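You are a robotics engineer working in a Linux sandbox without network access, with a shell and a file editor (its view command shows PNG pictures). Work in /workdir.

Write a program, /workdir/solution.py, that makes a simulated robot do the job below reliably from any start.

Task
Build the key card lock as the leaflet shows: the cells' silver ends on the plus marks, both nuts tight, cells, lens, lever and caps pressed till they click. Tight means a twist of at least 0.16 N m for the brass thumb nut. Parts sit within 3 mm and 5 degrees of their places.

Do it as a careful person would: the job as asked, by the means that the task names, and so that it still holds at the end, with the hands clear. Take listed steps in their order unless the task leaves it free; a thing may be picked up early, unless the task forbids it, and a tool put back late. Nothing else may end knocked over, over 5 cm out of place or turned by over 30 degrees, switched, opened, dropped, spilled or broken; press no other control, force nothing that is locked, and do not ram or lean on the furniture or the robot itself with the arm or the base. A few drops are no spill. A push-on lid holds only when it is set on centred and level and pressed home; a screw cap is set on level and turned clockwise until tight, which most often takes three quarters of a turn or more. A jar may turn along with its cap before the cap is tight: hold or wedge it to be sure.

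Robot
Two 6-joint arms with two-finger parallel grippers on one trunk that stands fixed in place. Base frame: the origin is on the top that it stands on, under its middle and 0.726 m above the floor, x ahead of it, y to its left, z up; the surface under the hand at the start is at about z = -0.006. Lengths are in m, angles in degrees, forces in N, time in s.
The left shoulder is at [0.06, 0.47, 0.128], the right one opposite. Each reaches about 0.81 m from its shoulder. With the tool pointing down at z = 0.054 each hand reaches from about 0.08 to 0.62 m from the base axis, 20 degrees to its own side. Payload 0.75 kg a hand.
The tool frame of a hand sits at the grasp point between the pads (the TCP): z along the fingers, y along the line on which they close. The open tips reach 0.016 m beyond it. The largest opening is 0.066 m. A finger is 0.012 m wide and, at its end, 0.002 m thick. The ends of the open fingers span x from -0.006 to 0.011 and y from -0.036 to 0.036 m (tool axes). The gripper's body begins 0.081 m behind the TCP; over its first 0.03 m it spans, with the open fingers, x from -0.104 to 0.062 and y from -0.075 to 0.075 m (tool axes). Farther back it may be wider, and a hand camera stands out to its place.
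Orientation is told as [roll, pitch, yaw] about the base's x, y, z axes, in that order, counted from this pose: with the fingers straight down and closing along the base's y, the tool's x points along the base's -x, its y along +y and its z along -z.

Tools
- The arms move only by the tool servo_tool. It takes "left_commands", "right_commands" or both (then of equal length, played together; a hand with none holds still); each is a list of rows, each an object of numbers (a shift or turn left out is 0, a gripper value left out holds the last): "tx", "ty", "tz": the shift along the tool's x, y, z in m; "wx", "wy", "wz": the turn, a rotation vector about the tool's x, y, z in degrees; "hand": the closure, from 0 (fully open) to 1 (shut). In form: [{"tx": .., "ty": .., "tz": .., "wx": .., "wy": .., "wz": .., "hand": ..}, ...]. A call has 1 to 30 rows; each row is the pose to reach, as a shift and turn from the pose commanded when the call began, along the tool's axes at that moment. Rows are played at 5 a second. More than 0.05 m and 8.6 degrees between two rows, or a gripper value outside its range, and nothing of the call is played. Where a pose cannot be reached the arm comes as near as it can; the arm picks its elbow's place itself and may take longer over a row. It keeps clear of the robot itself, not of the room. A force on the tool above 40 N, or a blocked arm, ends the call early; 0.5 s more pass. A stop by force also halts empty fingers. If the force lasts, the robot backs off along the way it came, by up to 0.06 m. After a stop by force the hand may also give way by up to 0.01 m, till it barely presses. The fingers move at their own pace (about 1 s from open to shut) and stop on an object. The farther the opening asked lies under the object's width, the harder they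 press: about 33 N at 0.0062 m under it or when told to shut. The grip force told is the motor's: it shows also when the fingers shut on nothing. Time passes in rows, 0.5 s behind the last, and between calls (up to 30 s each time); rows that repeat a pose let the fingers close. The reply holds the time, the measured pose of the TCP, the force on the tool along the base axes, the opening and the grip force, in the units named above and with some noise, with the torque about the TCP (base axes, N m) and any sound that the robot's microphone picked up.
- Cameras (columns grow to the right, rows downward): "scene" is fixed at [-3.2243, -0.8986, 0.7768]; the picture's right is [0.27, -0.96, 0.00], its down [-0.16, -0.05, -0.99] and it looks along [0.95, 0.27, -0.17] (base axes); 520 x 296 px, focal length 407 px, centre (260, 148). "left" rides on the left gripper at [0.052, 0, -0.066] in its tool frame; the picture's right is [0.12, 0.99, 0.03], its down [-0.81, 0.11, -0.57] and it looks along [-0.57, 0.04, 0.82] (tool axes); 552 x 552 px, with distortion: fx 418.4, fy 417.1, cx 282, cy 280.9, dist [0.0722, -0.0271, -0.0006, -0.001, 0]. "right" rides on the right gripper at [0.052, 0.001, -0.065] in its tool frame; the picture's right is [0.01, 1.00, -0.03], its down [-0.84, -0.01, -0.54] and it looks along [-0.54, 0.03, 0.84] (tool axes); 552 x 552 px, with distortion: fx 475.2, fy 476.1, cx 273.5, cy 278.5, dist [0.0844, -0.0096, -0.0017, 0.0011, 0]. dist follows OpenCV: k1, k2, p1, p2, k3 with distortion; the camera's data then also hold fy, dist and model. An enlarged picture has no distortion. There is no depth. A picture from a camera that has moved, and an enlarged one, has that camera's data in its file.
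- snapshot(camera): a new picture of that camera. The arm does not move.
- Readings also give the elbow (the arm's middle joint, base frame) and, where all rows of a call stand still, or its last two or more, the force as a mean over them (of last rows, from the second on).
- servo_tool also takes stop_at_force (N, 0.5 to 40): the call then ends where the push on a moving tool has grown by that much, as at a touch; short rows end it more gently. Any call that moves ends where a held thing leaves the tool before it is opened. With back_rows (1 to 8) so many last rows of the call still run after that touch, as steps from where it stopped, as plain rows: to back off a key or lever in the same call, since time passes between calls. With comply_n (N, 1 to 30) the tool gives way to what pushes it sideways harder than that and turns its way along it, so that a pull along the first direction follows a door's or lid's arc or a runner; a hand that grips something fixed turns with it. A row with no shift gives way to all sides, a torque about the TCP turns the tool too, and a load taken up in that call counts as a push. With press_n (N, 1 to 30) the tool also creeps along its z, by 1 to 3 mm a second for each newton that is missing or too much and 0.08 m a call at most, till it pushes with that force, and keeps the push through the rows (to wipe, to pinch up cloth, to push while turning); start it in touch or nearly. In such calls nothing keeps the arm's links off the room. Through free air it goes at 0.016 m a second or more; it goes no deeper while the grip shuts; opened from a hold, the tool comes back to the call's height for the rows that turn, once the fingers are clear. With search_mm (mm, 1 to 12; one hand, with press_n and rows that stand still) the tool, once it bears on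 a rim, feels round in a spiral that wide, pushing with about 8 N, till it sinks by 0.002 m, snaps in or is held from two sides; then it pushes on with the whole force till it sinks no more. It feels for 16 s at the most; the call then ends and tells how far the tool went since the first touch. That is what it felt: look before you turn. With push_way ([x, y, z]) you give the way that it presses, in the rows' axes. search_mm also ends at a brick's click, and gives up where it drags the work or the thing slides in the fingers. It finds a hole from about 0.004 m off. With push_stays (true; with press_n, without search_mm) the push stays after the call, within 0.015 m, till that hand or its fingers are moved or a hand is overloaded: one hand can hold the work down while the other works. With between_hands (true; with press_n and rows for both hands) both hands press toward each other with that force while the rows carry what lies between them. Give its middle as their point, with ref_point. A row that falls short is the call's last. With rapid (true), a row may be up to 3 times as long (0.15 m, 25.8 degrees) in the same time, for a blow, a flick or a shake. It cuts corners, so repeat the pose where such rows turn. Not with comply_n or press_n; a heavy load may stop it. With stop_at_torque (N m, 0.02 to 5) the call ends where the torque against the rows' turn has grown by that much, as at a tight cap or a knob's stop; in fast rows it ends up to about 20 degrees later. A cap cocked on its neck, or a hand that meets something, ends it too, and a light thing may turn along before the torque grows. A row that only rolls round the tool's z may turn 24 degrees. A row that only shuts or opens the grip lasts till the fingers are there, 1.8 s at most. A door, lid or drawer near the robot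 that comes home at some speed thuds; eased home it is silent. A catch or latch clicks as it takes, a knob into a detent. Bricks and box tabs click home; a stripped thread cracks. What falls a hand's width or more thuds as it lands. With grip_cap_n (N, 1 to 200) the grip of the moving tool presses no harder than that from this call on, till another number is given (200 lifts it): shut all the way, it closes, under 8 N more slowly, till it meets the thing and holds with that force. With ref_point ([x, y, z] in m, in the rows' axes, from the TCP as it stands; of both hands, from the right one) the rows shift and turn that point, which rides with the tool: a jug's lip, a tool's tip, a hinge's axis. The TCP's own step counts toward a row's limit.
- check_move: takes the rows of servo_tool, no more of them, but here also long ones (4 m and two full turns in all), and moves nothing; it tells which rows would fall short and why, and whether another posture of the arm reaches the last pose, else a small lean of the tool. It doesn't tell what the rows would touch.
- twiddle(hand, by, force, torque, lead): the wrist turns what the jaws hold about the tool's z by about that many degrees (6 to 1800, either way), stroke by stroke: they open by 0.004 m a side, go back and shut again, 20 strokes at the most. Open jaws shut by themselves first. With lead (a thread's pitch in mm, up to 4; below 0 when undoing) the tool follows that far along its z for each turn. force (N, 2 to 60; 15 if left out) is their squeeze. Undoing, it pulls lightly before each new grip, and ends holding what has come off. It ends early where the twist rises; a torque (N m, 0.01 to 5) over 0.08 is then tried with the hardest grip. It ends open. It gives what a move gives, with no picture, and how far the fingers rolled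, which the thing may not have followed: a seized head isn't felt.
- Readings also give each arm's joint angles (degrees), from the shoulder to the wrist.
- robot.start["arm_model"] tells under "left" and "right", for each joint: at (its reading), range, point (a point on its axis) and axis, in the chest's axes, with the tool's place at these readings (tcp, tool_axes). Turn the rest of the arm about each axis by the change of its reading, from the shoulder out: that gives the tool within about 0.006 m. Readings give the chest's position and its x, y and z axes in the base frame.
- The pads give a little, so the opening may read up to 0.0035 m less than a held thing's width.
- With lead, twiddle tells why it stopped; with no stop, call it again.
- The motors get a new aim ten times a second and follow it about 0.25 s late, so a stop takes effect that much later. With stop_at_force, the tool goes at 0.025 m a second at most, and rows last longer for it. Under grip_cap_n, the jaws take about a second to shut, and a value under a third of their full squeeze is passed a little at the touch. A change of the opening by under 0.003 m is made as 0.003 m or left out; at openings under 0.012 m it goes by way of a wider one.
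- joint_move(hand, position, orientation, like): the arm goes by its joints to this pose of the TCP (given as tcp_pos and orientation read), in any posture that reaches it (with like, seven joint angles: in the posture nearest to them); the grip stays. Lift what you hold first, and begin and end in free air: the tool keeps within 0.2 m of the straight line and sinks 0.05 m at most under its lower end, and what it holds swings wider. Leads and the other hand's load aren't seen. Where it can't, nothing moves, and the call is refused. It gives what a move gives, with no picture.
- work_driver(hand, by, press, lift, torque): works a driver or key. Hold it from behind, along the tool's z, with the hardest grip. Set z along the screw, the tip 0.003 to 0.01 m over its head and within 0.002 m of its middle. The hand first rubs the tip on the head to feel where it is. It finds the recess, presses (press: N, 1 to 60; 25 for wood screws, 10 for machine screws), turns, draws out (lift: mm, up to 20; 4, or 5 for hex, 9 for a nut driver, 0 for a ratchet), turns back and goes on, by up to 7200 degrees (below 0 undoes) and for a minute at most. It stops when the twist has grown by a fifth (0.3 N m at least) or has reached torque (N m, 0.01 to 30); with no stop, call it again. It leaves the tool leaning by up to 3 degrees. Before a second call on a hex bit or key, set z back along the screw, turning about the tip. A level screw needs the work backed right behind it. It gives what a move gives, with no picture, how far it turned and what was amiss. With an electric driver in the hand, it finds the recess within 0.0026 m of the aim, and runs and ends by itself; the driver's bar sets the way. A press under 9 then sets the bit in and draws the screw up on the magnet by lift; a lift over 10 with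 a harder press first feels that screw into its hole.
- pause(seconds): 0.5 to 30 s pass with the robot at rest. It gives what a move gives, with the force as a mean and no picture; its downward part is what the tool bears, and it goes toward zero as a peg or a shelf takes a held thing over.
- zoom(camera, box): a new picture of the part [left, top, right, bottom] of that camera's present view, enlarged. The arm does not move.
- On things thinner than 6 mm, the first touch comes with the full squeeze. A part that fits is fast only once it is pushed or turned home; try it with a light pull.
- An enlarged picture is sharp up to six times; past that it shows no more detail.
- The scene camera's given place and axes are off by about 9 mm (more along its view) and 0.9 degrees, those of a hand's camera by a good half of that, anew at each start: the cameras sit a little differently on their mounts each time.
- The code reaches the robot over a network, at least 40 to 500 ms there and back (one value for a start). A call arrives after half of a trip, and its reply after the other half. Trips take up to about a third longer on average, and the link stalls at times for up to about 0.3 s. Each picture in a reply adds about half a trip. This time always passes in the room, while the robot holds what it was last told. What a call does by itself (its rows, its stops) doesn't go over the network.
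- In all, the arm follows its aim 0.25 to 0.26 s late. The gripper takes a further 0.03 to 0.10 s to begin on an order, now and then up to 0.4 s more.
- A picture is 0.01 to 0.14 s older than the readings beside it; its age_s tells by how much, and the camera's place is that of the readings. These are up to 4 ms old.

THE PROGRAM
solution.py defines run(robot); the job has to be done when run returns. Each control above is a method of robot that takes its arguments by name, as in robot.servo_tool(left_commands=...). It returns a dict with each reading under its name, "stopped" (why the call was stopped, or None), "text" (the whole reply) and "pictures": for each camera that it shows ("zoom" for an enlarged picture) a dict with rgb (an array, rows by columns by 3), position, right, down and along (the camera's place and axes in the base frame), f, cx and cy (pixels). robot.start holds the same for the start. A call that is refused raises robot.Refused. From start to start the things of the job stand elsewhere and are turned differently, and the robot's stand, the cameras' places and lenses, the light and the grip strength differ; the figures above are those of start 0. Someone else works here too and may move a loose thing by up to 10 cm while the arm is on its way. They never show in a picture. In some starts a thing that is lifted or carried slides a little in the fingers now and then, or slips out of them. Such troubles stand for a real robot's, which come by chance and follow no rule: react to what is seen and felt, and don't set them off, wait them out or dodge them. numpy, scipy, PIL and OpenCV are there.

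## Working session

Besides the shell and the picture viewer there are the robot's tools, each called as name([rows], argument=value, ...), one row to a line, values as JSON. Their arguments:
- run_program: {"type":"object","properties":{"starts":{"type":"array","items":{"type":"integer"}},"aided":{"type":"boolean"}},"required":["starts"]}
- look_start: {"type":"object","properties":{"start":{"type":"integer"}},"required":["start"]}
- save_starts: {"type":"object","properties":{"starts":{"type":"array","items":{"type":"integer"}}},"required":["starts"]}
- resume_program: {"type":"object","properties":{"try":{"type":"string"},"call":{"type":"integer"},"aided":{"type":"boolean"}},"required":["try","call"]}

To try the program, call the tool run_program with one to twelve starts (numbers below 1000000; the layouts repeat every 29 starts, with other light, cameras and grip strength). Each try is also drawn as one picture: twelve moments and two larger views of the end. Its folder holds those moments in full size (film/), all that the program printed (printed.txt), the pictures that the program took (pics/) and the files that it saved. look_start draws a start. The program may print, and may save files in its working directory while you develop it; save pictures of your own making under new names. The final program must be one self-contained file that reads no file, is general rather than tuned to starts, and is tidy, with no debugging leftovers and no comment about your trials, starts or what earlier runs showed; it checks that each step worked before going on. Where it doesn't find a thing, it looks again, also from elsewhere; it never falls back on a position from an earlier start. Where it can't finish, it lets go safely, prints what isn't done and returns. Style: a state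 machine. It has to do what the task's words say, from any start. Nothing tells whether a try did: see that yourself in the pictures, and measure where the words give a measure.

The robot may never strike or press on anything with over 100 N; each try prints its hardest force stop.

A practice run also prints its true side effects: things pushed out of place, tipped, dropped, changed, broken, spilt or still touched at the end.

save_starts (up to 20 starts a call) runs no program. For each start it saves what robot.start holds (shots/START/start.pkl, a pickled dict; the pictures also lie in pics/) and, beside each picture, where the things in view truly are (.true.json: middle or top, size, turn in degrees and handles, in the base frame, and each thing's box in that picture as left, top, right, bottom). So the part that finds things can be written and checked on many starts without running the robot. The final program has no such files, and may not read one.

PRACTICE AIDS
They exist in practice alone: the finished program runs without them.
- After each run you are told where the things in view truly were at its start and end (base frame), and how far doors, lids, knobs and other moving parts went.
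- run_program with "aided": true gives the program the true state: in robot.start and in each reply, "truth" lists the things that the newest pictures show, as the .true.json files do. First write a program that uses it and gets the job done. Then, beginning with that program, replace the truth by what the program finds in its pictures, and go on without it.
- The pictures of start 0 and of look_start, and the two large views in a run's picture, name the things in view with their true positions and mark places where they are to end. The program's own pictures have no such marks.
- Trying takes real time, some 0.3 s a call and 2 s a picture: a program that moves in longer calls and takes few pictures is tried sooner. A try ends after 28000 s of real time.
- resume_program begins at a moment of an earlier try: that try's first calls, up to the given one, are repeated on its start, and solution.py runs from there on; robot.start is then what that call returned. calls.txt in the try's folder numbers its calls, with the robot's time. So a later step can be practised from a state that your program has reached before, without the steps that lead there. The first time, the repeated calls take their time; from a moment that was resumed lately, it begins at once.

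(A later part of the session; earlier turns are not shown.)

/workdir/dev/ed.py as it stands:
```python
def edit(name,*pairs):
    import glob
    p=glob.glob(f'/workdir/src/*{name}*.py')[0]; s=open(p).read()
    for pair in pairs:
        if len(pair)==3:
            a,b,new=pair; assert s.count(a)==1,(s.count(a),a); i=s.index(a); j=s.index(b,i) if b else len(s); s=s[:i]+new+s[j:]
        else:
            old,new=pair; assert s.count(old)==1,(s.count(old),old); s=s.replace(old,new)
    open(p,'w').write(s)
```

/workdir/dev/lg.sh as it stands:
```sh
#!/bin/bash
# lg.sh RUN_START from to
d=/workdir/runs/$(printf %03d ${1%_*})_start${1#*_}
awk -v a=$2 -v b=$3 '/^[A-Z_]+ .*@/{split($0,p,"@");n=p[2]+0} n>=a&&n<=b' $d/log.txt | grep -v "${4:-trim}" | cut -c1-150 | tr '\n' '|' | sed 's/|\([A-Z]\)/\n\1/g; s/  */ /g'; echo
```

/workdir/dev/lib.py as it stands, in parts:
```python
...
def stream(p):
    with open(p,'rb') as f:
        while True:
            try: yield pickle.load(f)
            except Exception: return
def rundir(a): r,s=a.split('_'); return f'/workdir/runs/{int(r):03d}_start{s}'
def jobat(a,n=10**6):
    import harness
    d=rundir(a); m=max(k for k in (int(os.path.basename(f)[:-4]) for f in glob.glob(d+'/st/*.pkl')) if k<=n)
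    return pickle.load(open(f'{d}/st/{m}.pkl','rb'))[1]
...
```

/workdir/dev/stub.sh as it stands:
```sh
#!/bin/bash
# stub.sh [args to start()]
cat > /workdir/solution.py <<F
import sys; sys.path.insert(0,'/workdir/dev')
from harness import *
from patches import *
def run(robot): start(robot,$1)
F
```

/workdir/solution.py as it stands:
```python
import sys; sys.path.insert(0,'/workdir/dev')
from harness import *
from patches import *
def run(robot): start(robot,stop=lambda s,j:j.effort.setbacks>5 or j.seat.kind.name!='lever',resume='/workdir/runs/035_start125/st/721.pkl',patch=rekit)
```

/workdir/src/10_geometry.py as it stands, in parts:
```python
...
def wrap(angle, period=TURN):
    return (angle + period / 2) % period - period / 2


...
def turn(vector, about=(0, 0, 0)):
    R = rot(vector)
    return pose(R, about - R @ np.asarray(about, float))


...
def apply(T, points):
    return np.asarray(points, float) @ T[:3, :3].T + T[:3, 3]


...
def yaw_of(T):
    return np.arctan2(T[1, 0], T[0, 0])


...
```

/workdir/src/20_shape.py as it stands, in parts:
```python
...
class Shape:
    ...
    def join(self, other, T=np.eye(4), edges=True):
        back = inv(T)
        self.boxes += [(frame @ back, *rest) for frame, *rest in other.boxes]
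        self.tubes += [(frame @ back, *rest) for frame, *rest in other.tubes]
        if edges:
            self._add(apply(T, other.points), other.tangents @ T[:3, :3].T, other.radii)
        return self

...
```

```bash
cd /workdir/dev; python - <<'E'
from lib import *
for n,name,k,x in stream(rundir('36_127')+'/rec.pkl'):
    if name=='snapshot' and x.get('truth'):
        t=x['truth']
        L=t if isinstance(t,list) else t.get('things',t)
        for it in L:
            if any(w in str(it.get('name','')) for w in('square spindle','hub','key cyl')): print(n,{a:b for a,b in it.items() if a not in('box',)})
E
python show.py 36_127 22 24 26 z=0.75 c=3
```

```text
3 {'name': 'lever hub', 'centre': [0.262, 0.013, 0.033], 'size': [0.036, 0.025, 0.018], 'yaw': -91.0, 'tilt': 1, 'foot_top_z': [0.023, 0.042]}
3 {'name': 'key cylinder', 'centre': [0.259, -0.034, 0.035], 'size': [0.017, 0.017, 0.023], 'yaw': -91.0, 'tilt': 0, 'foot_top_z': [0.024, 0.047]}
5 {'name': 'lever hub', 'centre': [0.262, 0.013, 0.033], 'size': [0.036, 0.025, 0.018], 'yaw': -91.0, 'tilt': 1, 'foot_top_z': [0.023, 0.042]}
5 {'name': 'key cylinder', 'centre': [0.259, -0.034, 0.035], 'size': [0.017, 0.017, 0.023], 'yaw': -91.0, 'tilt': 0, 'foot_top_z': [0.024, 0.047]}
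7 {'name': 'lever hub', 'centre': [0.262, 0.013, 0.033], 'size': [0.036, 0.025, 0.018], 'yaw': -91.0, 'tilt': 1, 'foot_top_z': [0.023, 0.042]}
7 {'name': 'key cylinder', 'centre': [0.259, -0.034, 0.035], 'size': [0.017, 0.017, 0.023], 'yaw': -91.0, 'tilt': 0, 'foot_top_z': [0.024, 0.047]}
9 {'name': 'lever hub', 'centre': [0.262, 0.013, 0.033], 'size': [0.036, 0.025, 0.018], 'yaw': -91.0, 'tilt': 1, 'foot_top_z': [0.023, 0.042]}
9 {'name': 'key cylinder', 'centre': [0.259, -0.034, 0.035], 'size': [0.017, 0.017, 0.023], 'yaw': -91.0, 'tilt': 0, 'foot_top_z': [0.024, 0.047]}
11 {'name': 'lever hub', 'centre': [0.262, 0.013, 0.033], 'size': [0.036, 0.025, 0.018], 'yaw': -91.0, 'tilt': 1, 'foot_top_z': [0.023, 0.042]}
11 {'name': 'key cylinder', 'centre': [0.259, -0.034, 0.035], 'size': [0.017, 0.017, 0.023], 'yaw': -91.0, 'tilt': 0, 'foot_top_z': [0.024, 0.047]}
13 {'name': 'lever hub', 'centre': [0.262, 0.013, 0.033], 'size': [0.036, 0.025, 0.018], 'yaw': -91.0, 'tilt': 1, 'foot_top_z': [0.023, 0.042]}
13 {'name': 'key cylinder', 'centre': [0.259, -0.034, 0.035], 'size': [0.017, 0.017, 0.023], 'yaw': -91.0, 'tilt': 0, 'foot_top_z': [0.024, 0.047]}
15 {'name': 'lever hub', 'centre': [0.262, 0.013, 0.033], 'size': [0.036, 0.025, 0.018], 'yaw': -91.0, 'tilt': 1, 'foot_top_z': [0.023, 0.042]}
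15 {'name': 'key cylinder', 'centre': [0.259, -0.034, 0.035], 'size': [0.017, 0.017, 0.023], 'yaw': -91.0, 'tilt': 0, 'foot_top_z': [0.024, 0.047]}
18 {'name': 'lever hub', 'centre': [0.262, 0.013, 0.033], 'size': [0.036, 0.025, 0.018], 'yaw': -91.0, 'tilt': 1, 'foot_top_z': [0.023, 0.042]}
18 {'name': 'key cylinder', 'centre': [0.259, -0.034, 0.035], 'size': [0.017, 0.017, 0.023], 'yaw': -91.0, 'tilt': 0, 'foot_top_z': [0.024, 0.047]}
22 {'name': 'lever hub', 'centre': [0.263, 0.012, 0.033], 'size': [0.036, 0.025, 0.018], 'yaw': -95.0, 'tilt': 0, 'foot_top_z': [0.024, 0.042]}
22 {'name': 'square spindle', 'centre': [0.262, 0.007, 0.067], 'size': [0.008, 0.008, 0.054], 'yaw': 9.0, 'tilt': 3, 'foot_top_z': [0.04, 0.094]}
22 {'name': 'key cylinder', 'centre': [0.259, -0.034, 0.035], 'size': [0.017, 0.017, 0.023], 'yaw': -91.0, 'tilt': 0, 'foot_top_z': [0.024, 0.047]}
24 {'name': 'lever hub', 'centre': [0.263, 0.012, 0.033], 'size': [0.036, 0.025, 0.018], 'yaw': -95.0, 'tilt': 0, 'foot_top_z': [0.024, 0.042]}
24 {'name': 'square spindle', 'centre': [0.262, 0.007, 0.067], 'size': [0.008, 0.008, 0.054], 'yaw': 9.0, 'tilt': 3, 'foot_top_z': [0.04, 0.094]}
24 {'name': 'key cylinder', 'centre': [0.259, -0.034, 0.035], 'size': [0.017, 0.017, 0.023], 'yaw': -91.0, 'tilt': 0, 'foot_top_z': [0.024, 0.047]}
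26 {'name': 'lever hub', 'centre': [0.263, 0.012, 0.033], 'size': [0.036, 0.025, 0.018], 'yaw': -95.0, 'tilt': 0, 'foot_top_z': [0.024, 0.042]}
26 {'name': 'square spindle', 'centre': [0.262, 0.006, 0.051], 'size': [0.008, 0.008, 0.054], 'yaw': -5.0, 'tilt': 0, 'foot_top_z': [0.024, 0.078]}
26 {'name': 'key cylinder', 'centre': [0.259, -0.034, 0.035], 'size': [0.017, 0.017, 0.023], 'yaw': -91.0, 'tilt': 0, 'foot_top_z': [0.024, 0.047]}
44 {'name': 'lever hub', 'centre': [0.263, 0.012, 0.033], 'size': [0.036, 0.025, 0.018], 'yaw': -95.0, 'tilt': 0, 'foot_top_z': [0.024, 0.042]}
44 {'name': 'key cylinder', 'centre': [0.259, -0.034, 0.035], 'size': [0.017, 0.017, 0.023], 'yaw': -91.0, 'tilt': 0, 'foot_top_z': [0.024, 0.047]}
46 {'name': 'lever hub', 'centre': [0.263, 0.012, 0.033], 'size': [0.036, 0.025, 0.018], 'yaw': -95.0, 'tilt': 0, 'foot_top_z': [0.024, 0.042]}
46 {'name': 'key cylinder', 'centre': [0.259, -0.034, 0.035], 'size': [0.017, 0.017, 0.023], 'yaw': -91.0, 'tilt': 0, 'foot_top_z': [0.024, 0.047]}
```

View /workdir/view/a.png

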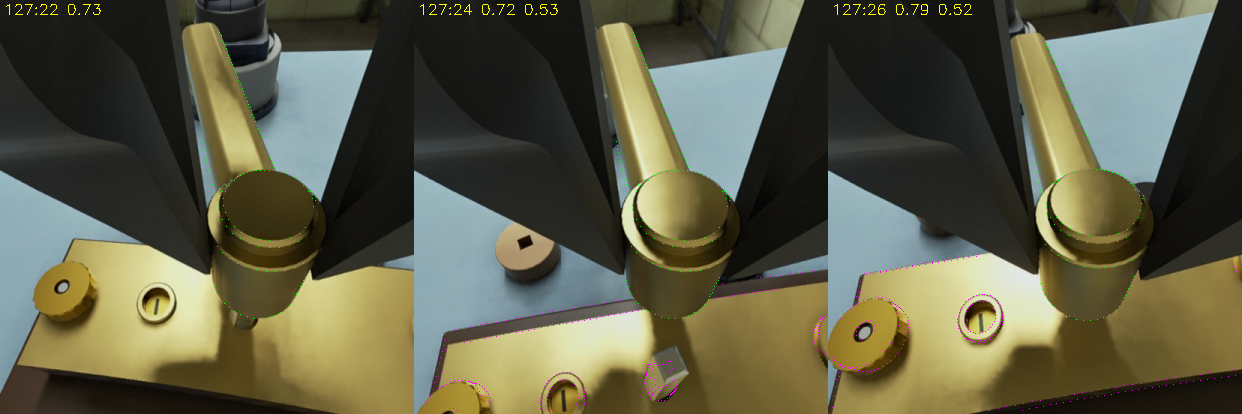

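```bash
cd /workdir/dev; cat > t_tmp.py <<'E'
from ed import edit
edit('80_job',('''                tool = tool @ turn(Z * np.clip(1.1 * skew, -8 * DEG, 8 * DEG), TIP)
''','''                tool = tool @ turn(Z * skew * (1.4 if abs(skew) > SPINDLE_PLAY else 1.05), TIP)
'''),('''NUT_TORQUE = 0.22
''','''NUT_TORQUE = 0.22
SPINDLE_PLAY = 8 * DEG
'''))
E
python t_tmp.py; cat digest.py | head -40; python - <<'E'
from lib import *
last={}
for n,name,k,x in stream(rundir('36_127')+'/rec.pkl'):
    if name=='snapshot':
        for it in x.get('truth',[]): last[it['name']]=it
for k,v in last.items(): print({a:b for a,b in v.items() if a!='box'})
E
sed -n 1,12p ../src/40_lock.py; ./stub.sh "stop=lambda s,j:j.effort.setbacks>8 or j.effort.searches>1"
```

```text
import sys,glob,re,collections
for r in sys.argv[1:]:
    for f in sorted(glob.glob(f'/workdir/runs/{int(r):03d}_*/log.txt')):
        ev=[]; st=None; cnt=collections.Counter(); prev=None
        for l in open(f):
            m=re.match(r'([A-Z_]+) (.*) @(\d+)',l)
            if m:
                prev,st=st,m
                if m[1] in('SEARCH','HUNT','SET_DOWN','PRESS','REGRIP') or prev and (prev[1],m[1]) in(('PUSH','LINE_UP'),('CHECK','CHECK'),('CHECK','TIGHTEN')):
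                    key=f'{m[1].lower()} {m[2]}'
                    if not cnt[key]: ev.append((key,m[3]))
                    cnt[key]+=1
            elif l.startswith('SETBACK'): ev.append(('!'+st[1].lower()+': '+re.sub(r'the |stopped \(.*?\): |; the comm.*','',l[8:].strip())[:60],st[3]))
            elif 'SOUND' in l and re.search('thud|crack',l): ev.append(('!'+l.strip()[:50],st[3]))
            elif 'Traceback' in l: ev.append(('!CRASH',st[3]))
            elif l.startswith('   route') and float(l.split()[2])<-3: ev.append((f'route{float(l.split()[2]):.0f}',st[3]))
            elif l.startswith('  sits'):
                x=[float(a) for a in re.findall(r'-?\d+\.\d*',l)]; a,b=(sum(v*v for v in x[i:i+3])**.5 for i in(1,4))
                if x[0]<.4 or a>2.3 or b>3.5: ev.append((f'sits {st[2]} {x[0]} {a:.1f}mm {b:.1f}deg',st[3]))
        print(f.split('/')[3][9:],st[1],st[2],'|','; '.join(f"{k}{' x%d'%cnt[k] if cnt[k]>1 else ''} @{n}" for k,n in ev))
{'name': 'circuit board', 'centre': [0.268, 0.089, 0.035], 'size': [0.05, 0.044, 0.015], 'yaw': -93.0, 'tilt': 0, 'foot_top_z': [0.028, 0.043]}
{'name': 'reader coil', 'centre': [0.268, 0.089, 0.035], 'size': [0.032, 0.032, 0.011], 'yaw': 15.0, 'tilt': 0, 'foot_top_z': [0.029, 0.04]}
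{'name': 'lock motor', 'centre': [0.266, 0.048, 0.033], 'size': [0.02, 0.042, 0.019], 'yaw': -94.0, 'tilt': 0, 'foot_top_z': [0.024, 0.043]}
{'name': 'lever hub', 'centre': [0.263, 0.012, 0.033], 'size': [0.036, 0.025, 0.018], 'yaw': -95.0, 'tilt': 0, 'foot_top_z': [0.024, 0.042]}
{'name': 'spring ring', 'centre': [0.263, 0.006, 0.035], 'size': [0.04, 0.04, 0.011], 'yaw': 147.0, 'tilt': 0, 'foot_top_z': [0.03, 0.041]}
{'name': 'key cylinder', 'centre': [0.259, -0.034, 0.035], 'size': [0.017, 0.017, 0.023], 'yaw': -91.0, 'tilt': 0, 'foot_top_z': [0.024, 0.047]}
{'name': 'lock cover', 'centre': [0.267, 0.09, 0.038], 'size': [0.353, 0.06, 0.035], 'yaw': -94.0, 'tilt': 0, 'foot_top_z': [0.021, 0.056]}
{'name': 'orange lock cell', 'centre': [0.288, 0.149, 0.033], 'size': [0.05, 0.014, 0.014], 'yaw': -94.0, 'tilt': 1, 'foot_top_z': [0.026, 0.04]}
{'name': 'brass thumb nut', 'centre': [0.257, -0.073, 0.058], 'size': [0.024, 0.024, 0.014], 'yaw': -105.0, 'tilt': 0, 'foot_top_z': [0.051, 0.065]}
{'name': 'reader lens', 'centre': [0.192, 0.088, -0.003], 'size': [0.042, 0.042, 0.013], 'yaw': -108.0, 'tilt': 0, 'foot_top_z': [-0.009, 0.004]}
{'name': 'keyhole cap', 'centre': [0.136, 0.187, -0.003], 'size': [0.024, 0.024, 0.012], 'yaw': -10.0, 'tilt': 0, 'foot_top_z': [-0.009, 0.003]}
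{'name': 'door lever', 'centre': [0.211, 0.011, 0.07], 'size': [0.028, 0.129, 0.039], 'yaw': -94.0, 'tilt': 0, 'foot_top_z': [0.051, 0.09]}
{'name': 'square spindle', 'centre': [0.262, 0.006, 0.051], 'size': [0.008, 0.008, 0.054], 'yaw': -5.0, 'tilt': 0, 'foot_top_z': [0.024, 0.078]}
# ---------------------------------------------------------------- the kit
# The lock's frame lies on the middle of its plate: x runs from the cells to the lever, z is up.
# A part's frame lies on its underside and has the lock's axes once the part is fitted.

TABLE_Z, TABLE_EDGES = -32.8, np.array([[-650, -352], [638, 445]])
STUD_X, HUB_X, KEY_X, MOTOR_X, BOARD_X = 162.5, 82.5, 122.5, 40.5, -1.5
BAYS = [(x, y) for x in (-119.5, -61.5) for y in (16.0, -16.0)]


def bay_shape():
    """The print on the floor of a cell's bay; its plus mark is at +x."""
    s = Shape(2.0)
```

run_program(starts=[129,130,131,132,133,134,135,136], aided=true)

```text
start 129: the program ran to its end; ended at 1806 s after 866 calls; force stops 0; side effects: none; picture: runs/039_start129/film.png
truly, at the start (base frame, m): circuit board middle [0.152, 0.128, -0.002], turned -6.0 degrees; reader coil middle [0.073, -0.262, -0.003], turned -135.0 degrees; lock motor middle [0.433, -0.35, 0.0], turned -40.0 degrees; lever hub middle [0.154, -0.21, 0.0], turned -34.0 degrees; spring ring middle [0.143, 0.033, -0.003], turned -6.0 degrees; square spindle middle [0.295, -0.203, 0.021], turned -9.0 degrees; key cylinder middle [0.403, 0.439, 0.002], turned -116.0 degrees; lock cover middle [0.392, 0.057, 0.008], turned 90.0 degrees; orange lock cell middle [0.224, -0.281, -0.002], turned -151.0 degrees; orange lock cell middle [0.495, 0.433, -0.002], turned -74.0 degrees; orange lock cell middle [0.218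, 0.2, -0.002], turned 133.0 degrees; orange lock cell middle [0.499, 0.305, -0.002], turned 93.0 degrees; brass thumb nut middle [0.196, 0.493, -0.002], turned 15.0 degrees; brass thumb nut middle [0.123, -0.136, -0.002], turned 41.0 degrees; reader lens middle [0.347, -0.295, -0.002], turned 6.0 degrees; keyhole cap middle [0.36, 0.525, -0.003], turned 167.0 degrees
truly, at the end (base frame, m): lock cover middle [0.286, 0.095, 0.037], turned -98.0 degrees; brass thumb nut middle [0.266, -0.058, 0.055], turned -28.0 degrees; brass thumb nut middle [0.305, 0.248, 0.055], turned -24.0 degrees; reader lens middle [0.286, 0.097, 0.055], turned -48.0 degrees; keyhole cap middle [0.27, -0.02, 0.054], turned -125.0 degrees; door lever middle [0.228, 0.024, 0.067], turned -97.0 degrees; lever cap middle [0.275, 0.017, 0.087], turned 40.0 degrees; carton of blank cards middle [0.473, -0.477, 0.022], turned -94.0 degrees; wooden spindle holder middle [0.294, -0.202, 0.002], turned -112.0 degrees; carton of spare cells middle [0.573, 0.624, 0.019], turned -89.0 degrees
The lock is built.
sim 1806 real 1935 cpu 252

start 130: the program ran to its end; ended at 1420 s after 764 calls; force stops 0; side effects: none; picture: runs/039_start130/film.png
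truly, at the start (base frame, m): circuit board middle [0.29, 0.293, 0.001], turned 87.0 degrees; reader coil middle [0.222, 0.026, -0.001], turned -31.0 degrees; lock motor middle [0.2, 0.327, 0.003], turned -141.0 degrees; lever hub middle [0.465, -0.242, 0.002], turned 112.0 degrees; spring ring middle [0.241, 0.506, -0.001], turned 142.0 degrees; square spindle middle [0.29, -0.296, 0.024], turned 53.0 degrees; key cylinder middle [0.493, 0.36, 0.005], turned -77.0 degrees; lock cover middle [0.428, 0.059, 0.011], turned -93.0 degrees; orange lock cell middle [0.133, 0.252, 0.0], turned 75.0 degrees; orange lock cell middle [0.057, -0.122, 0.0], turned 91.0 degrees; orange lock cell middle [0.134, -0.353, 0.0], turned -146.0 degrees; orange lock cell middle [0.339, -0.379, 0.0], turned 9.0 degrees; brass thumb nut middle [0.221, -0.082, 0.0], turned 96.0 degrees; brass thumb nut middle [0.184, -0.212, 0.0], turned 78.0 degrees; reader lens middle [0.307, -0.493, 0.0], turned 170.0 degrees; keyhole cap middle [0.337, 0.414, -0.001], turned -37.0 degrees
truly, at the end (base frame, m): lock cover middle [0.29, 0.005, 0.04], turned -83.0 degrees; brass thumb nut middle [0.271, 0.163, 0.059], turned 32.0 degrees; brass thumb nut middle [0.31, -0.155, 0.059], turned 42.0 degrees; reader lens middle [0.29, 0.006, 0.059], turned 132.0 degrees; keyhole cap middle [0.305, -0.115, 0.059], turned -165.0 degrees; door lever middle [0.251, -0.082, 0.072], turned -83.0 degrees; lever cap middle [0.3, -0.076, 0.092], turned -169.0 degrees; wooden spindle holder middle [0.29, -0.297, 0.004], turned -112.0 degrees; carton of spare cells middle [0.455, 0.597, 0.025], turned -80.0 degrees; carton of blank cards middle [0.593, -0.459, 0.021], turned -135.0 degrees
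inspect: the cell needs another grip
inspect: the hub needs another grip
The lock is built.
sim 1420 real 1633 cpu 179

start 131: the program ran to its end; ended at 1634 s after 727 calls; force stops 0; side effects: none; picture: runs/039_start131/film.png
truly, at the start (base frame, m): circuit board middle [0.514, 0.337, 0.006], turned -139.0 degrees; lock motor middle [0.546, -0.281, 0.008], turned 17.0 degrees; spring ring middle [0.228, -0.416, 0.004], turned -130.0 degrees; square spindle middle [0.331, -0.216, 0.03], turned -64.0 degrees; key cylinder middle [0.258, -0.201, 0.01], turned 13.0 degrees; lock cover middle [0.424, 0.116, 0.016], turned 87.0 degrees; orange lock cell middle [0.542, 0.419, 0.005], turned -18.0 degrees; reader lens middle [0.359, 0.42, 0.005], turned 49.0 degrees; door lever middle [0.409, -0.168, 0.018], turned -180.0 degrees; lever cap middle [0.398, -0.279, 0.004], turned -180.0 degrees; wooden spindle holder middle [0.331, -0.216, 0.009], turned -81.0 degrees; card lock leaflet middle [0.607, 0.051, 0.127], turned -88.0 degrees; carton of spare cells middle [0.497, 0.589, 0.03], turned -104.0 degrees
truly, at the end (base frame, m): lock cover middle [0.424, 0.116, 0.016], turned 87.0 degrees; door lever middle [0.409, -0.168, 0.018], turned -180.0 degrees; carton of blank cards middle [0.446, -0.478, 0.026], turned -83.0 degrees; wooden spindle holder middle [0.33, -0.217, 0.009], turned -79.0 degrees
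inspect: the cell needs another grip
inspect: the cell needs another grip
pick: the right arm stopped: stopped in row 6 (right hand): the held thing left the tool; the commanded pose is now the measured one
pick: the fingers missed the spindle
sim 1634 real 2110 cpu 681

start 132: the program ran to its end; ended at 1678 s after 809 calls; force stops 0; side effects: none; picture: runs/039_start132/film.png
truly, at the start (base frame, m): circuit board middle [0.431, -0.298, 0.004], turned 8.0 degrees; reader coil middle [0.322, -0.252, 0.002], turned -129.0 degrees; lock motor middle [0.136, -0.052, 0.006], turned 111.0 degrees; lever hub middle [0.03, 0.11, 0.006], turned 12.0 degrees; spring ring middle [0.154, -0.123, 0.002], turned 7.0 degrees; square spindle middle [0.391, -0.22, 0.026], turned 119.0 degrees; key cylinder middle [0.494, 0.362, 0.008], turned -136.0 degrees; lock cover middle [0.38, 0.01, 0.013], turned -88.0 degrees; orange lock cell middle [0.348, 0.268, 0.004], turned 180.0 degrees; orange lock cell middle [0.455, -0.202, 0.004], turned -149.0 degrees; orange lock cell middle [0.246, 0.183, 0.004], turned -67.0 degrees; orange lock cell middle [0.328, -0.303, 0.004], turned 140.0 degrees; brass thumb nut middle [0.043, 0.248, 0.004], turned -164.0 degrees; brass thumb nut middle [0.371, -0.341, 0.004], turned 121.0 degrees; reader lens middle [0.268, 0.267, 0.003], turned -76.0 degrees; keyhole cap middle [0.073, 0.011, 0.003], turned -132.0 degrees
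truly, at the end (base frame, m): lock cover middle [0.262, -0.046, 0.042], turned -79.0 degrees; brass thumb nut middle [0.29, -0.195, 0.06], turned 173.0 degrees; brass thumb nut middle [0.234, 0.103, 0.06], turned 20.0 degrees; reader lens middle [0.262, -0.045, 0.059], turned -65.0 degrees; keyhole cap middle [0.283, -0.158, 0.059], turned -154.0 degrees; door lever middle [0.23, -0.132, 0.071], turned -78.0 degrees; lever cap middle [0.276, -0.122, 0.091], turned -101.0 degrees; carton of spare cells middle [0.465, 0.51, 0.026], turned -78.0 degrees; wooden spindle holder middle [0.39, -0.22, 0.007], turned -64.0 degrees; carton of blank cards middle [0.527, -0.502, 0.027], turned -59.0 degrees
The lock is built.
sim 1678 real 1840 cpu 188

start 133: the program ran to its end; ended at 1381 s after 740 calls; force stops 0; side effects: none; picture: runs/039_start133/film.png
truly, at the start (base frame, m): circuit board middle [0.404, 0.275, 0.001], turned 50.0 degrees; reader coil middle [0.66, -0.301, -0.001], turned 138.0 degrees; lock motor middle [0.189, 0.452, 0.003], turned 37.0 degrees; lever hub middle [0.295, -0.334, 0.003], turned 163.0 degrees; spring ring middle [0.184, 0.182, -0.001], turned 56.0 degrees; square spindle middle [0.505, -0.253, 0.024], turned -7.0 degrees; key cylinder middle [0.151, -0.015, 0.005], turned -107.0 degrees; lock cover middle [0.424, -0.013, 0.011], turned -80.0 degrees; orange lock cell middle [0.376, -0.335, 0.001], turned -1.0 degrees; orange lock cell middle [0.337, 0.293, 0.001], turned -71.0 degrees; orange lock cell middle [0.48, 0.175, 0.001], turned -81.0 degrees; orange lock cell middle [0.139, 0.265, 0.001], turned -85.0 degrees; brass thumb nut middle [0.097, 0.106, 0.001], turned 162.0 degrees; brass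 thumb nut middle [0.414, -0.27, 0.001], turned 59.0 degrees; reader lens middle [0.448, 0.33, 0.0], turned 157.0 degrees; keyhole cap middle [0.587, -0.212, 0.0], turned 168.0 degrees
truly, at the end (base frame, m): lock cover middle [0.308, -0.025, 0.04], turned -83.0 degrees; brass thumb nut middle [0.29, 0.132, 0.059], turned 160.0 degrees; brass thumb nut middle [0.327, -0.181, 0.059], turned -21.0 degrees; reader lens middle [0.308, -0.024, 0.059], turned 134.0 degrees; keyhole cap middle [0.322, -0.143, 0.058], turned 175.0 degrees; door lever middle [0.269, -0.111, 0.071], turned -82.0 degrees; lever cap middle [0.317, -0.105, 0.091], turned 81.0 degrees; carton of spare cells middle [0.422, 0.548, 0.023], turned -67.0 degrees; wooden spindle holder middle [0.505, -0.254, 0.005], turned -83.0 degrees; carton of blank cards middle [0.632, -0.491, 0.026], turned -59.0 degrees
The lock is built.
sim 1381 real 1561 cpu 171

start 134: the program ran to its end; ended at 1451 s after 773 calls; force stops 0; side effects: none; picture: runs/039_start134/film.png
truly, at the start (base frame, m): circuit board middle [0.451, 0.264, 0.007], turned -156.0 degrees; reader coil middle [0.237, -0.397, 0.005], turned -154.0 degrees; lock motor middle [0.507, 0.369, 0.009], turned -59.0 degrees; lever hub middle [0.13, 0.291, 0.008], turned -168.0 degrees; spring ring middle [0.199, -0.034, 0.005], turned -113.0 degrees; key cylinder middle [0.232, -0.096, 0.011], turned 168.0 degrees; lock cover middle [0.373, -0.018, 0.016], turned -84.0 degrees; orange lock cell middle [0.067, 0.229, 0.006], turned 161.0 degrees; orange lock cell middle [0.098, 0.063, 0.006], turned 171.0 degrees; orange lock cell middle [0.155, -0.384, 0.006], turned -179.0 degrees; orange lock cell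 middle [0.521, -0.344, 0.006], turned -37.0 degrees; brass thumb nut middle [0.286, 0.243, 0.007], turned -30.0 degrees; reader lens middle [0.279, 0.331, 0.006], turned -10.0 degrees; keyhole cap middle [0.346, -0.343, 0.006], turned 15.0 degrees; door lever middle [0.408, -0.31, 0.018], turned -170.0 degrees; lever cap middle [0.231, 0.159, 0.006], turned 77.0 degrees
truly, at the end (base frame, m): lock cover middle [0.286, -0.052, 0.045], turned -88.0 degrees; brass thumb nut middle [0.281, 0.105, 0.064], turned 62.0 degrees; brass thumb nut middle [0.29, -0.206, 0.064], turned -97.0 degrees; reader lens middle [0.286, -0.05, 0.064], turned 126.0 degrees; keyhole cap middle [0.289, -0.169, 0.063], turned 167.0 degrees; door lever middle [0.24, -0.133, 0.076], turned -87.0 degrees; lever cap middle [0.288, -0.131, 0.096], turned 137.0 degrees; wooden spindle holder middle [0.222, -0.326, 0.01], turned -128.0 degrees; carton of spare cells middle [0.564, 0.481, 0.031], turned -104.0 degrees; carton of blank cards middle [0.579, -0.517, 0.028], turned -118.0 degrees
inspect: the hub needs another grip
The lock is built.
sim 1451 real 1653 cpu 192

start 135: the program ran to its end; ended at 1846 s after 732 calls; force stops 0; side effects: none; picture: runs/039_start135/film.png
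truly, at the start (base frame, m): circuit board middle [0.521, -0.321, 0.006], turned -24.0 degrees; reader coil middle [0.191, -0.191, 0.004], turned 0.0 degrees; lock motor middle [0.397, 0.16, 0.008], turned -74.0 degrees; lever hub middle [0.212, -0.263, 0.007], turned 157.0 degrees; spring ring middle [0.117, 0.225, 0.004], turned -30.0 degrees; square spindle middle [0.418, -0.349, 0.029], turned 86.0 degrees; key cylinder middle [0.602, -0.323, 0.01], turned 137.0 degrees; lock cover middle [0.421, -0.077, 0.016], turned -81.0 degrees; orange lock cell middle [0.244, -0.555, 0.005], turned -1.0 degrees; orange lock cell middle [0.473, 0.314, 0.005], turned 118.0 degrees; orange lock cell middle [0.116, 0.044, 0.005], turned -139.0 degrees; orange lock cell middle [0.299, 0.329, 0.005], turned 0.0 degrees; brass thumb nut middle [0.249, -0.041, 0.005], turned 176.0 degrees; brass thumb nut middle [0.229, 0.148, 0.005], turned 149.0 degrees; reader lens middle [0.353, -0.46, 0.005], turned -33.0 degrees; keyhole cap middle [0.234, -0.598, 0.004], turned -163.0 degrees
truly, at the end (base frame, m): circuit board middle [0.318, -0.089, 0.043], turned -87.0 degrees; reader coil middle [0.319, -0.089, 0.043], turned -9.0 degrees; lock motor middle [0.319, -0.131, 0.041], turned -87.0 degrees; lever hub middle [0.321, -0.168, 0.041], turned -86.0 degrees; spring ring middle [0.321, -0.175, 0.043], turned -27.0 degrees; square spindle middle [0.418, -0.349, 0.029], turned 86.0 degrees; lock cover middle [0.421, -0.077, 0.016], turned -82.0 degrees; orange lock cell middle [0.295, 0.031, 0.041], turned -87.0 degrees; orange lock cell middle [0.298, -0.028, 0.041], turned -87.0 degrees; orange lock cell middle [0.331, -0.027, 0.041], turned -87.0 degrees; orange lock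 cell middle [0.328, 0.032, 0.041], turned -87.0 degrees; brass thumb nut middle [0.249, -0.041, 0.005], turned 176.0 degrees; brass thumb nut middle [0.229, 0.148, 0.005], turned 149.0 degrees; reader lens middle [0.353, -0.46, 0.005], turned -33.0 degrees; keyhole cap middle [0.234, -0.598, 0.004], turned -163.0 degrees; door lever middle [0.254, -0.396, 0.01], turned 178.0 degrees
pick: the motor has moved
inspect: the motor is not where it was
carry: the right arm stopped: stopped in row 24 (right hand): the held thing left the tool; the commanded pose is now the measured one
sim 1845 real 2146 cpu 604

start 136: the program ran to its end; ended at 1518 s after 792 calls; force stops 0; side effects: none; picture: runs/039_start136/film.png
truly, at the start (base frame, m): circuit board middle [0.047, 0.262, 0.007], turned 21.0 degrees; reader coil middle [0.408, -0.395, 0.005], turned 78.0 degrees; lock motor middle [0.389, 0.347, 0.009], turned -142.0 degrees; lever hub middle [0.279, 0.243, 0.008], turned 2.0 degrees; spring ring middle [0.376, 0.234, 0.005], turned -147.0 degrees; square spindle middle [0.308, -0.289, 0.03], turned -157.0 degrees; key cylinder middle [0.215, 0.217, 0.011], turned -170.0 degrees; lock cover middle [0.459, -0.041, 0.017], turned -82.0 degrees; orange lock cell middle [0.224, -0.395, 0.006], turned 98.0 degrees; orange lock cell middle [0.103, 0.034, 0.006], turned -32.0 degrees; orange lock cell middle [0.384, -0.299, 0.006], turned 26.0 degrees; orange lock cell middle [0.401, -0.507, 0.006], turned 35.0 degrees; brass thumb nut middle [0.193, 0.253, 0.006], turned 116.0 degrees; brass thumb nut middle [0.196, -0.148, 0.006], turned 23.0 degrees; reader lens middle [0.47, -0.352, 0.006], turned -159.0 degrees; keyhole cap middle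 [0.159, -0.027, 0.005], turned 57.0 degrees
truly, at the end (base frame, m): lock cover middle [0.307, -0.028, 0.047], turned -82.0 degrees; brass thumb nut middle [0.283, 0.134, 0.066], turned -179.0 degrees; brass thumb nut middle [0.331, -0.189, 0.066], turned 61.0 degrees; reader lens middle [0.307, -0.026, 0.066], turned -101.0 degrees; keyhole cap middle [0.325, -0.149, 0.066], turned 6.0 degrees; door lever middle [0.269, -0.118, 0.079], turned -81.0 degrees; lever cap middle [0.319, -0.11, 0.1], turned -95.0 degrees; wooden spindle holder middle [0.306, -0.29, 0.01], turned -81.0 degrees; carton of spare cells middle [0.521, 0.518, 0.028], turned -120.0 degrees; carton of blank cards middle [0.59, -0.462, 0.029], turned -128.0 degrees
carry: the right arm stopped: stopped in row 7 (right hand): the arm was blocked; the commanded pose is now the measured one
carry: the right arm stopped: stopped in row 6 (right hand): the arm was blocked; the commanded pose is now the measured one
The lock is built.
sim 1518 real 1735 cpu 201
```

```bash
cd /workdir/dev; cat > audit.py <<'E'
"""True final error of every part (mm, deg) in the lock's frame, from aided runs."""
from lib import *
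import harness
NAMES={'circuit board':'board','reader coil':'coil','lock motor':'motor','lever hub':'hub','spring ring':'spring ring','key cylinder':'key cylinder','lock cover':'cover','orange lock cell':'cell','brass thumb nut':'nut','reader lens':'lens','keyhole cap':'keyhole cap','door lever':'lever','square spindle':'spindle','lever cap':'lever cap'}
for r in sys.argv[1:]:
  for d in sorted(glob.glob(f'/workdir/runs/{int(r):03d}_*')):
    a=f"{r}_{d.split('start')[1]}"; sc=jobat(a).scene; last={}
    for n,name,k,x in stream(d+'/rec.pkl'):
        if name!='snapshot' or isinstance(x,str): continue
        for it in x.get('truth',[]):
            for i,s in enumerate(sc.seats):
                if NAMES.get(it['name'])==s.kind.name and s.done and norm(1e3*np.array(it['centre'])-apply(sc.lock@s.T,np.mean(s.kind.shape.bounds,0)))<15: last[i]=(n,it)
    if len(last)<4: continue
    P=np.array([apply(sc.seats[i].T,np.mean(sc.seats[i].kind.shape.bounds,0)) for i in last]); Q=np.array([it['centre'] for _,it in last.values()])*1e3
    w=np.array([sc.seats[i].kind.name!='lever' for i in last]); p,q=P[w]-P[w].mean(0),Q[w]-Q[w].mean(0)
    yaw=np.arctan2((p[:,0]*q[:,1]-p[:,1]*q[:,0]).sum(),(p[:,:2]*q[:,:2]).sum()); E=(Q-Q[w].mean(0))@rot(Z*yaw)-(P-P[w].mean(0)); out=[]
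    for (i,(n,it)),e in zip(last.items(),E):
        s=sc.seats[i]; per=s.kind.period or (TURN if s.kind.name=='cell' else 0); dy=wrap(it['yaw']*DEG-yaw-yaw_of(s.T),per)/DEG if per else 0
        tilt=it['tilt'] if s.kind.name!='cell' else 0
        if norm(e)>1.6 or abs(dy)>2 or tilt>1: out.append(f"{s.kind.name} {e.round(1)} yaw {dy:.0f} tilt {tilt}")
    print(a,len(last),'|','; '.join(out))
E
python audit.py 39; python digest.py 39; ./lg.sh 39_131 520 640 "trim\|route\|off\|place" | cut -c1-330 | head -40
```

```text
39_129 18 | spindle [-0.2 -0.4 -2.5] yaw 0 tilt 1
39_130 16 | coil [ 1.5 -0.4  0.5] yaw 0 tilt 0
39_131 10 | spring ring [ 1.9  0.2 -0.2] yaw 0 tilt 0; coil [-2.1  0.1 -0.4] yaw 0 tilt 0
39_132 17 | key cylinder [ 0.5 -0.   0.1] yaw 18 tilt 0; spindle [-0.  -0.1 -2.1] yaw -1 tilt 0; lever [ 2.3 -0.4 -0.1] yaw 1 tilt 0
39_133 17 | key cylinder [ 0.1  0.6 -0.3] yaw -5 tilt 0; spindle [ 0.5  0.2 -2.2] yaw 0 tilt 0; lever [ 1.6 -0.3  0.2] yaw 1 tilt 0
39_134 17 | spindle [ 1.   0.1 -2. ] yaw 1 tilt 0; lever [1.6 0.5 0.5] yaw 1 tilt 0
39_135 9 | coil [0.5 1.5 0.5] yaw 0 tilt 0
39_136 16 | spindle [ 0.7 -0.3 -2.4] yaw 1 tilt 1
129 FINISH lever cap | set_down cell @157; search cell @195; sits hub 0.82 1.6mm 4.3deg @254; search key cylinder @371; sits key cylinder 0.2 1.4mm 0.4deg @393; check key cylinder @398; sits key cylinder 0.28 1.5mm 1.3deg @398; hunt key cylinder x2 @402; set_down key cylinder @428; set_down lever x2 @707
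130 FINISH lever cap | !inspect: cell needs another grip @94; set_down cell @190; !inspect: hub needs another grip @224; set_down lever @624
131 HUNT spindle | !inspect: cell needs another grip @153; !inspect: cell needs another grip @157; search cell @188; !pick: right arm stopped: stopped in row 6 (right hand): held thing @391; hunt spindle x38 @400; !pick: fingers missed spindle @429
132 FINISH lever cap | search coil @317; set_down nut x2 @465; set_down lever x2 @651
133 FINISH lever cap | search hub @204; search lever @594; set_down lever @606; search lens @679
134 FINISH lever cap | set_down cell @207; !inspect: hub needs another grip @242
135 HUNT key cylinder | press cell @158; set_down motor @276; !pick: motor has moved @286; !inspect: motor is not where it was @290; set_down spring ring @356; !carry: right arm stopped: stopped in row 24 (right hand): held thin @432; hunt key cylinder x40 @436; route-56 @703; route-78 @703
136 FINISH lever cap | search cell x3 @124; search hub @221; search motor @250; !carry: right arm stopped: stopped in row 7 (right hand): arm was bl @451; !carry: right arm stopped: stopped in row 6 (right hand): arm was bl @455; set_down cover @459; search lever @647; set_down lever @658
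HUNT spindle @520 t=1002| # 523| # 525| # 527| hunted 0.45 174.82 [328.49 -218.01 77.74]| # 529| # 531| # 533| # 535| hunted 0.28 179.58 [324.51 -217.78 77.07]
HUNT spindle @535 t=1043| # 537| # 539| # 542| hunted 0.21 144.58 [129.29 -373.44 44.3 ]
HUNT spindle @542 t=1058| # 544| # 546| # 548| hunted 0.21 79.95 [317.27 -468.21 20.41]
HUNT spindle @548 t=1082| # 550| # 553| # 557| hunted 0.18 179.28 [552.31 -411.63 71.39]
HUNT spindle @557 t=1105| # 560| # 562| # 564| hunted 0.21 77.30 [-29.75 -79.85 70.62]
HUNT spindle @564 t=1122| # 566| # 568| # 570| hunted 0.25 90.28 [21.34 -32.64 98.9 ]
HUNT spindle @570 t=1145| # 572| # 574| # 576| hunted 0.19 107.51 [390.32 -157.18 53.11]
HUNT spindle @576 t=1170| # 578| # 580| # 582| hunted 0.23 0.86 [324.52 -217.96 18.77]
HUNT spindle @582 t=1196| # 584| # 586| # 588| hunted 0.33 175.70 [522.77 -156.04 63.98]| # 590| # 593| # 595| hunted 0.22 148.54 [553.62 -154.34 63.54]
HUNT spindle @595 t=1245| # 597| # 599| # 601
HUNT spindle @601 t=1262| # 603| # 605| # 607| hunted 0.06 90.33 [387.28 -549.74 65.96]
HUNT spindle @607 t=1267| # 609| # 611| # 614| hunted 0.25 90.17 [105.85 -572.32 3.65]
HUNT spindle @614 t=1285| # 616| # 618| # 620| hunted 0.33 89.40 [310.16 -452.55 56.63]| # 622| # 624| # 626| # 628| hunted 0.14 89.11 [313.82 -447.73 37.95]
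HUNT spindle @628 t=1331| # 630| # 632| # 634| hunted 0.35 90.02 [156.33 -417.91 4. ]| # 636| # 638| # 640| hunted 0.09 49.56 [156.11 -429. 2.22]
HUNT spindle @640 t=1370| # 644| # 646| # 648| hunted 0.24 90.12 [33.61 55.15 63.91]|
```

```bash
cd /workdir/dev; cat > tr.py <<'E'
"""truth history of a thing: tr.py RUN name"""
from lib import *
last=None
for n,name,k,x in stream(rundir(sys.argv[1])+'/rec.pkl'):
    if isinstance(x,str) or name!='snapshot' or n<int(sys.argv[3] if len(sys.argv)>3 else 0): continue
    for it in x.get('truth',[]):
        if sys.argv[2] in it['name']:
            s=(it['centre'],it['yaw'],it['tilt'])
            if s!=last: print(n,*s,end=' | '); last=s
print()
E
python tr.py 39_131 "square spindle"; python tr.py 39_135 "key cyl"; python tr.py 39_132 "key cyl"; python tr.py 39_133 "key cyl";python tr.py 39_129 "key cyl"; ./lg.sh 39_131 385 470 "trim\|route\|off\|place" | cut -c1-330; sed -n '/def spindle_shape/,/^$/p' ../src/45_parts.py; python show.py 39_131 415 419 423 429 432 448 z=0.75 c=3
```

```text
38 [0.331, -0.216, 0.03] -64.0 0 | 403 [0.329, -0.216, 0.03] -79.0 0 | 
5 [0.602, -0.323, 0.01] 137.0 0 | 432 [0.601, -0.323, 0.056] 137.0 0 | 439 [0.48, -0.199, 0.007] 9.0 90 | 
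5 [0.494, 0.362, 0.008] -136.0 0 | 362 [0.493, 0.361, 0.055] -136.0 1 | 367 [0.284, -0.133, 0.063] 119.0 0 | 369 [0.283, -0.157, 0.054] 119.0 0 | 383 [0.283, -0.158, 0.039] 119.0 0 | 
5 [0.151, -0.015, 0.005] -107.0 0 | 360 [0.152, -0.016, 0.053] -106.0 0 | 363 [0.332, -0.121, 0.07] 92.0 1 | 365 [0.322, -0.143, 0.051] 92.0 1 | 374 [0.323, -0.142, 0.037] 92.0 0 | 
5 [0.403, 0.439, 0.002] -116.0 0 | 382 [0.402, 0.44, 0.05] -116.0 0 | 384 [0.259, -0.036, 0.076] -97.0 4 | 386 [0.272, -0.018, 0.051] -98.0 4 | 396 [0.268, -0.023, 0.036] -86.0 45 | 428 [0.266, -0.024, 0.083] -85.0 44 | 430 [0.267, -0.022, 0.076] -85.0 45 | 438 [0.268, -0.022, 0.036] -92.0 35 | 462 [0.268, -0.022, 0.083] -90.0 34 | 464 [0.279, -0.009, 0.065] -96.0 1 | 466 [0.27, -0.019, 0.047] -95.0 1 | 476 [0.27, -0.02, 0.034] -96.0 0 | 
CHOOSE key cylinder @389 t=638| plan spindle right cost 0 (0,0) gaps 22,15 from [ 328. -217.] to seat lean 0
INSPECT spindle @389 t=638| # 391| seen spindle 0.85 [0.19 1.06 1.79 0.21 -0.41 -7.56]
PICK spindle @391 t=642| # 394| close 0.60 [-0.06 -0.03 0.08 -0.03 -0. -0.38]| glided [-0.95 -0.25 -0.46]| landed [-0.95 -0.25 -0.46]| gripped 7.00 8.19 [0.07 -1.14 -1.92 0.13 -0.06 -0.27] [-1.6 -0.5 2.1]
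SETBACK the right arm stopped: stopped in row 6 (right hand): the held thing left the tool; the commanded pose is now the measured one
RECOVER spindle @397 t=652
CHOOSE spindle @400 t=656| plan spindle none
HUNT spindle @400 t=656| # 403| # 405| # 407| hunted 0.23 0.45 [324.92 -218.05 18.66]
HUNT spindle @407 t=665| # 409| # 411| # 413| hunted 0.49 149.99 [546.84 -154.19 50.38]| # 415| # 417| # 420| # 426| hunted 0.53 150.01 [546.29 -153.38 51.32]
CHOOSE spindle @426 t=730| plan spindle right cost 71 (60,11) gaps 22,15 from [ 519. -154.] to seat lean 20
INSPECT spindle @426 t=730| # 429| seen spindle 0.70 [-1.51 0. 0.59 0.03 -0.03 -0.03]
PICK spindle @429 t=739| # 432| close 0.49 [-0.96 0.08 0.68 0.08 -0.04 -0.26]| glided [0.67 1.83 5.15]| landed [-0.4 1.18 0.5 ]| gripped 0.00 8.19 [-1.08 -0.39 -0.51 0.15 0.08 0.26] [0.1 0.8 2.3]
SETBACK the fingers missed the spindle
RECOVER spindle @436 t=749
CHOOSE spindle @437 t=750| plan spindle none
HUNT spindle @437 t=750| # 440| # 442| # 444| hunted 0.29 150.57 [548.51 -154.97 56.06]
HUNT spindle @444 t=762| # 447| # 450| hunted 0.27 90.48 [638.39 -156.53 51. ]
HUNT spindle @450 t=786| # 452| # 454| # 457| hunted 0.28 97.80 [578.21 15.01 110.75]
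HUNT spindle @457 t=802| # 459| # 461| # 463| hunted 0.29 6.85 [542.84 -9.03 41.43]
HUNT spindle @463 t=824| # 466| # 468| # 470| hunted 0.32 178.25 [326.12 -218.29 79.95]| # 472| # 474| # 476| # 478| hunted 0.25 179.64 [324.74 -217.67 77.22]|
def spindle_shape():
    return Shape().box(-4, 4, -4, 4, 1, 53).box(-3, 3, -3, 3, 0, 54, "t")
```

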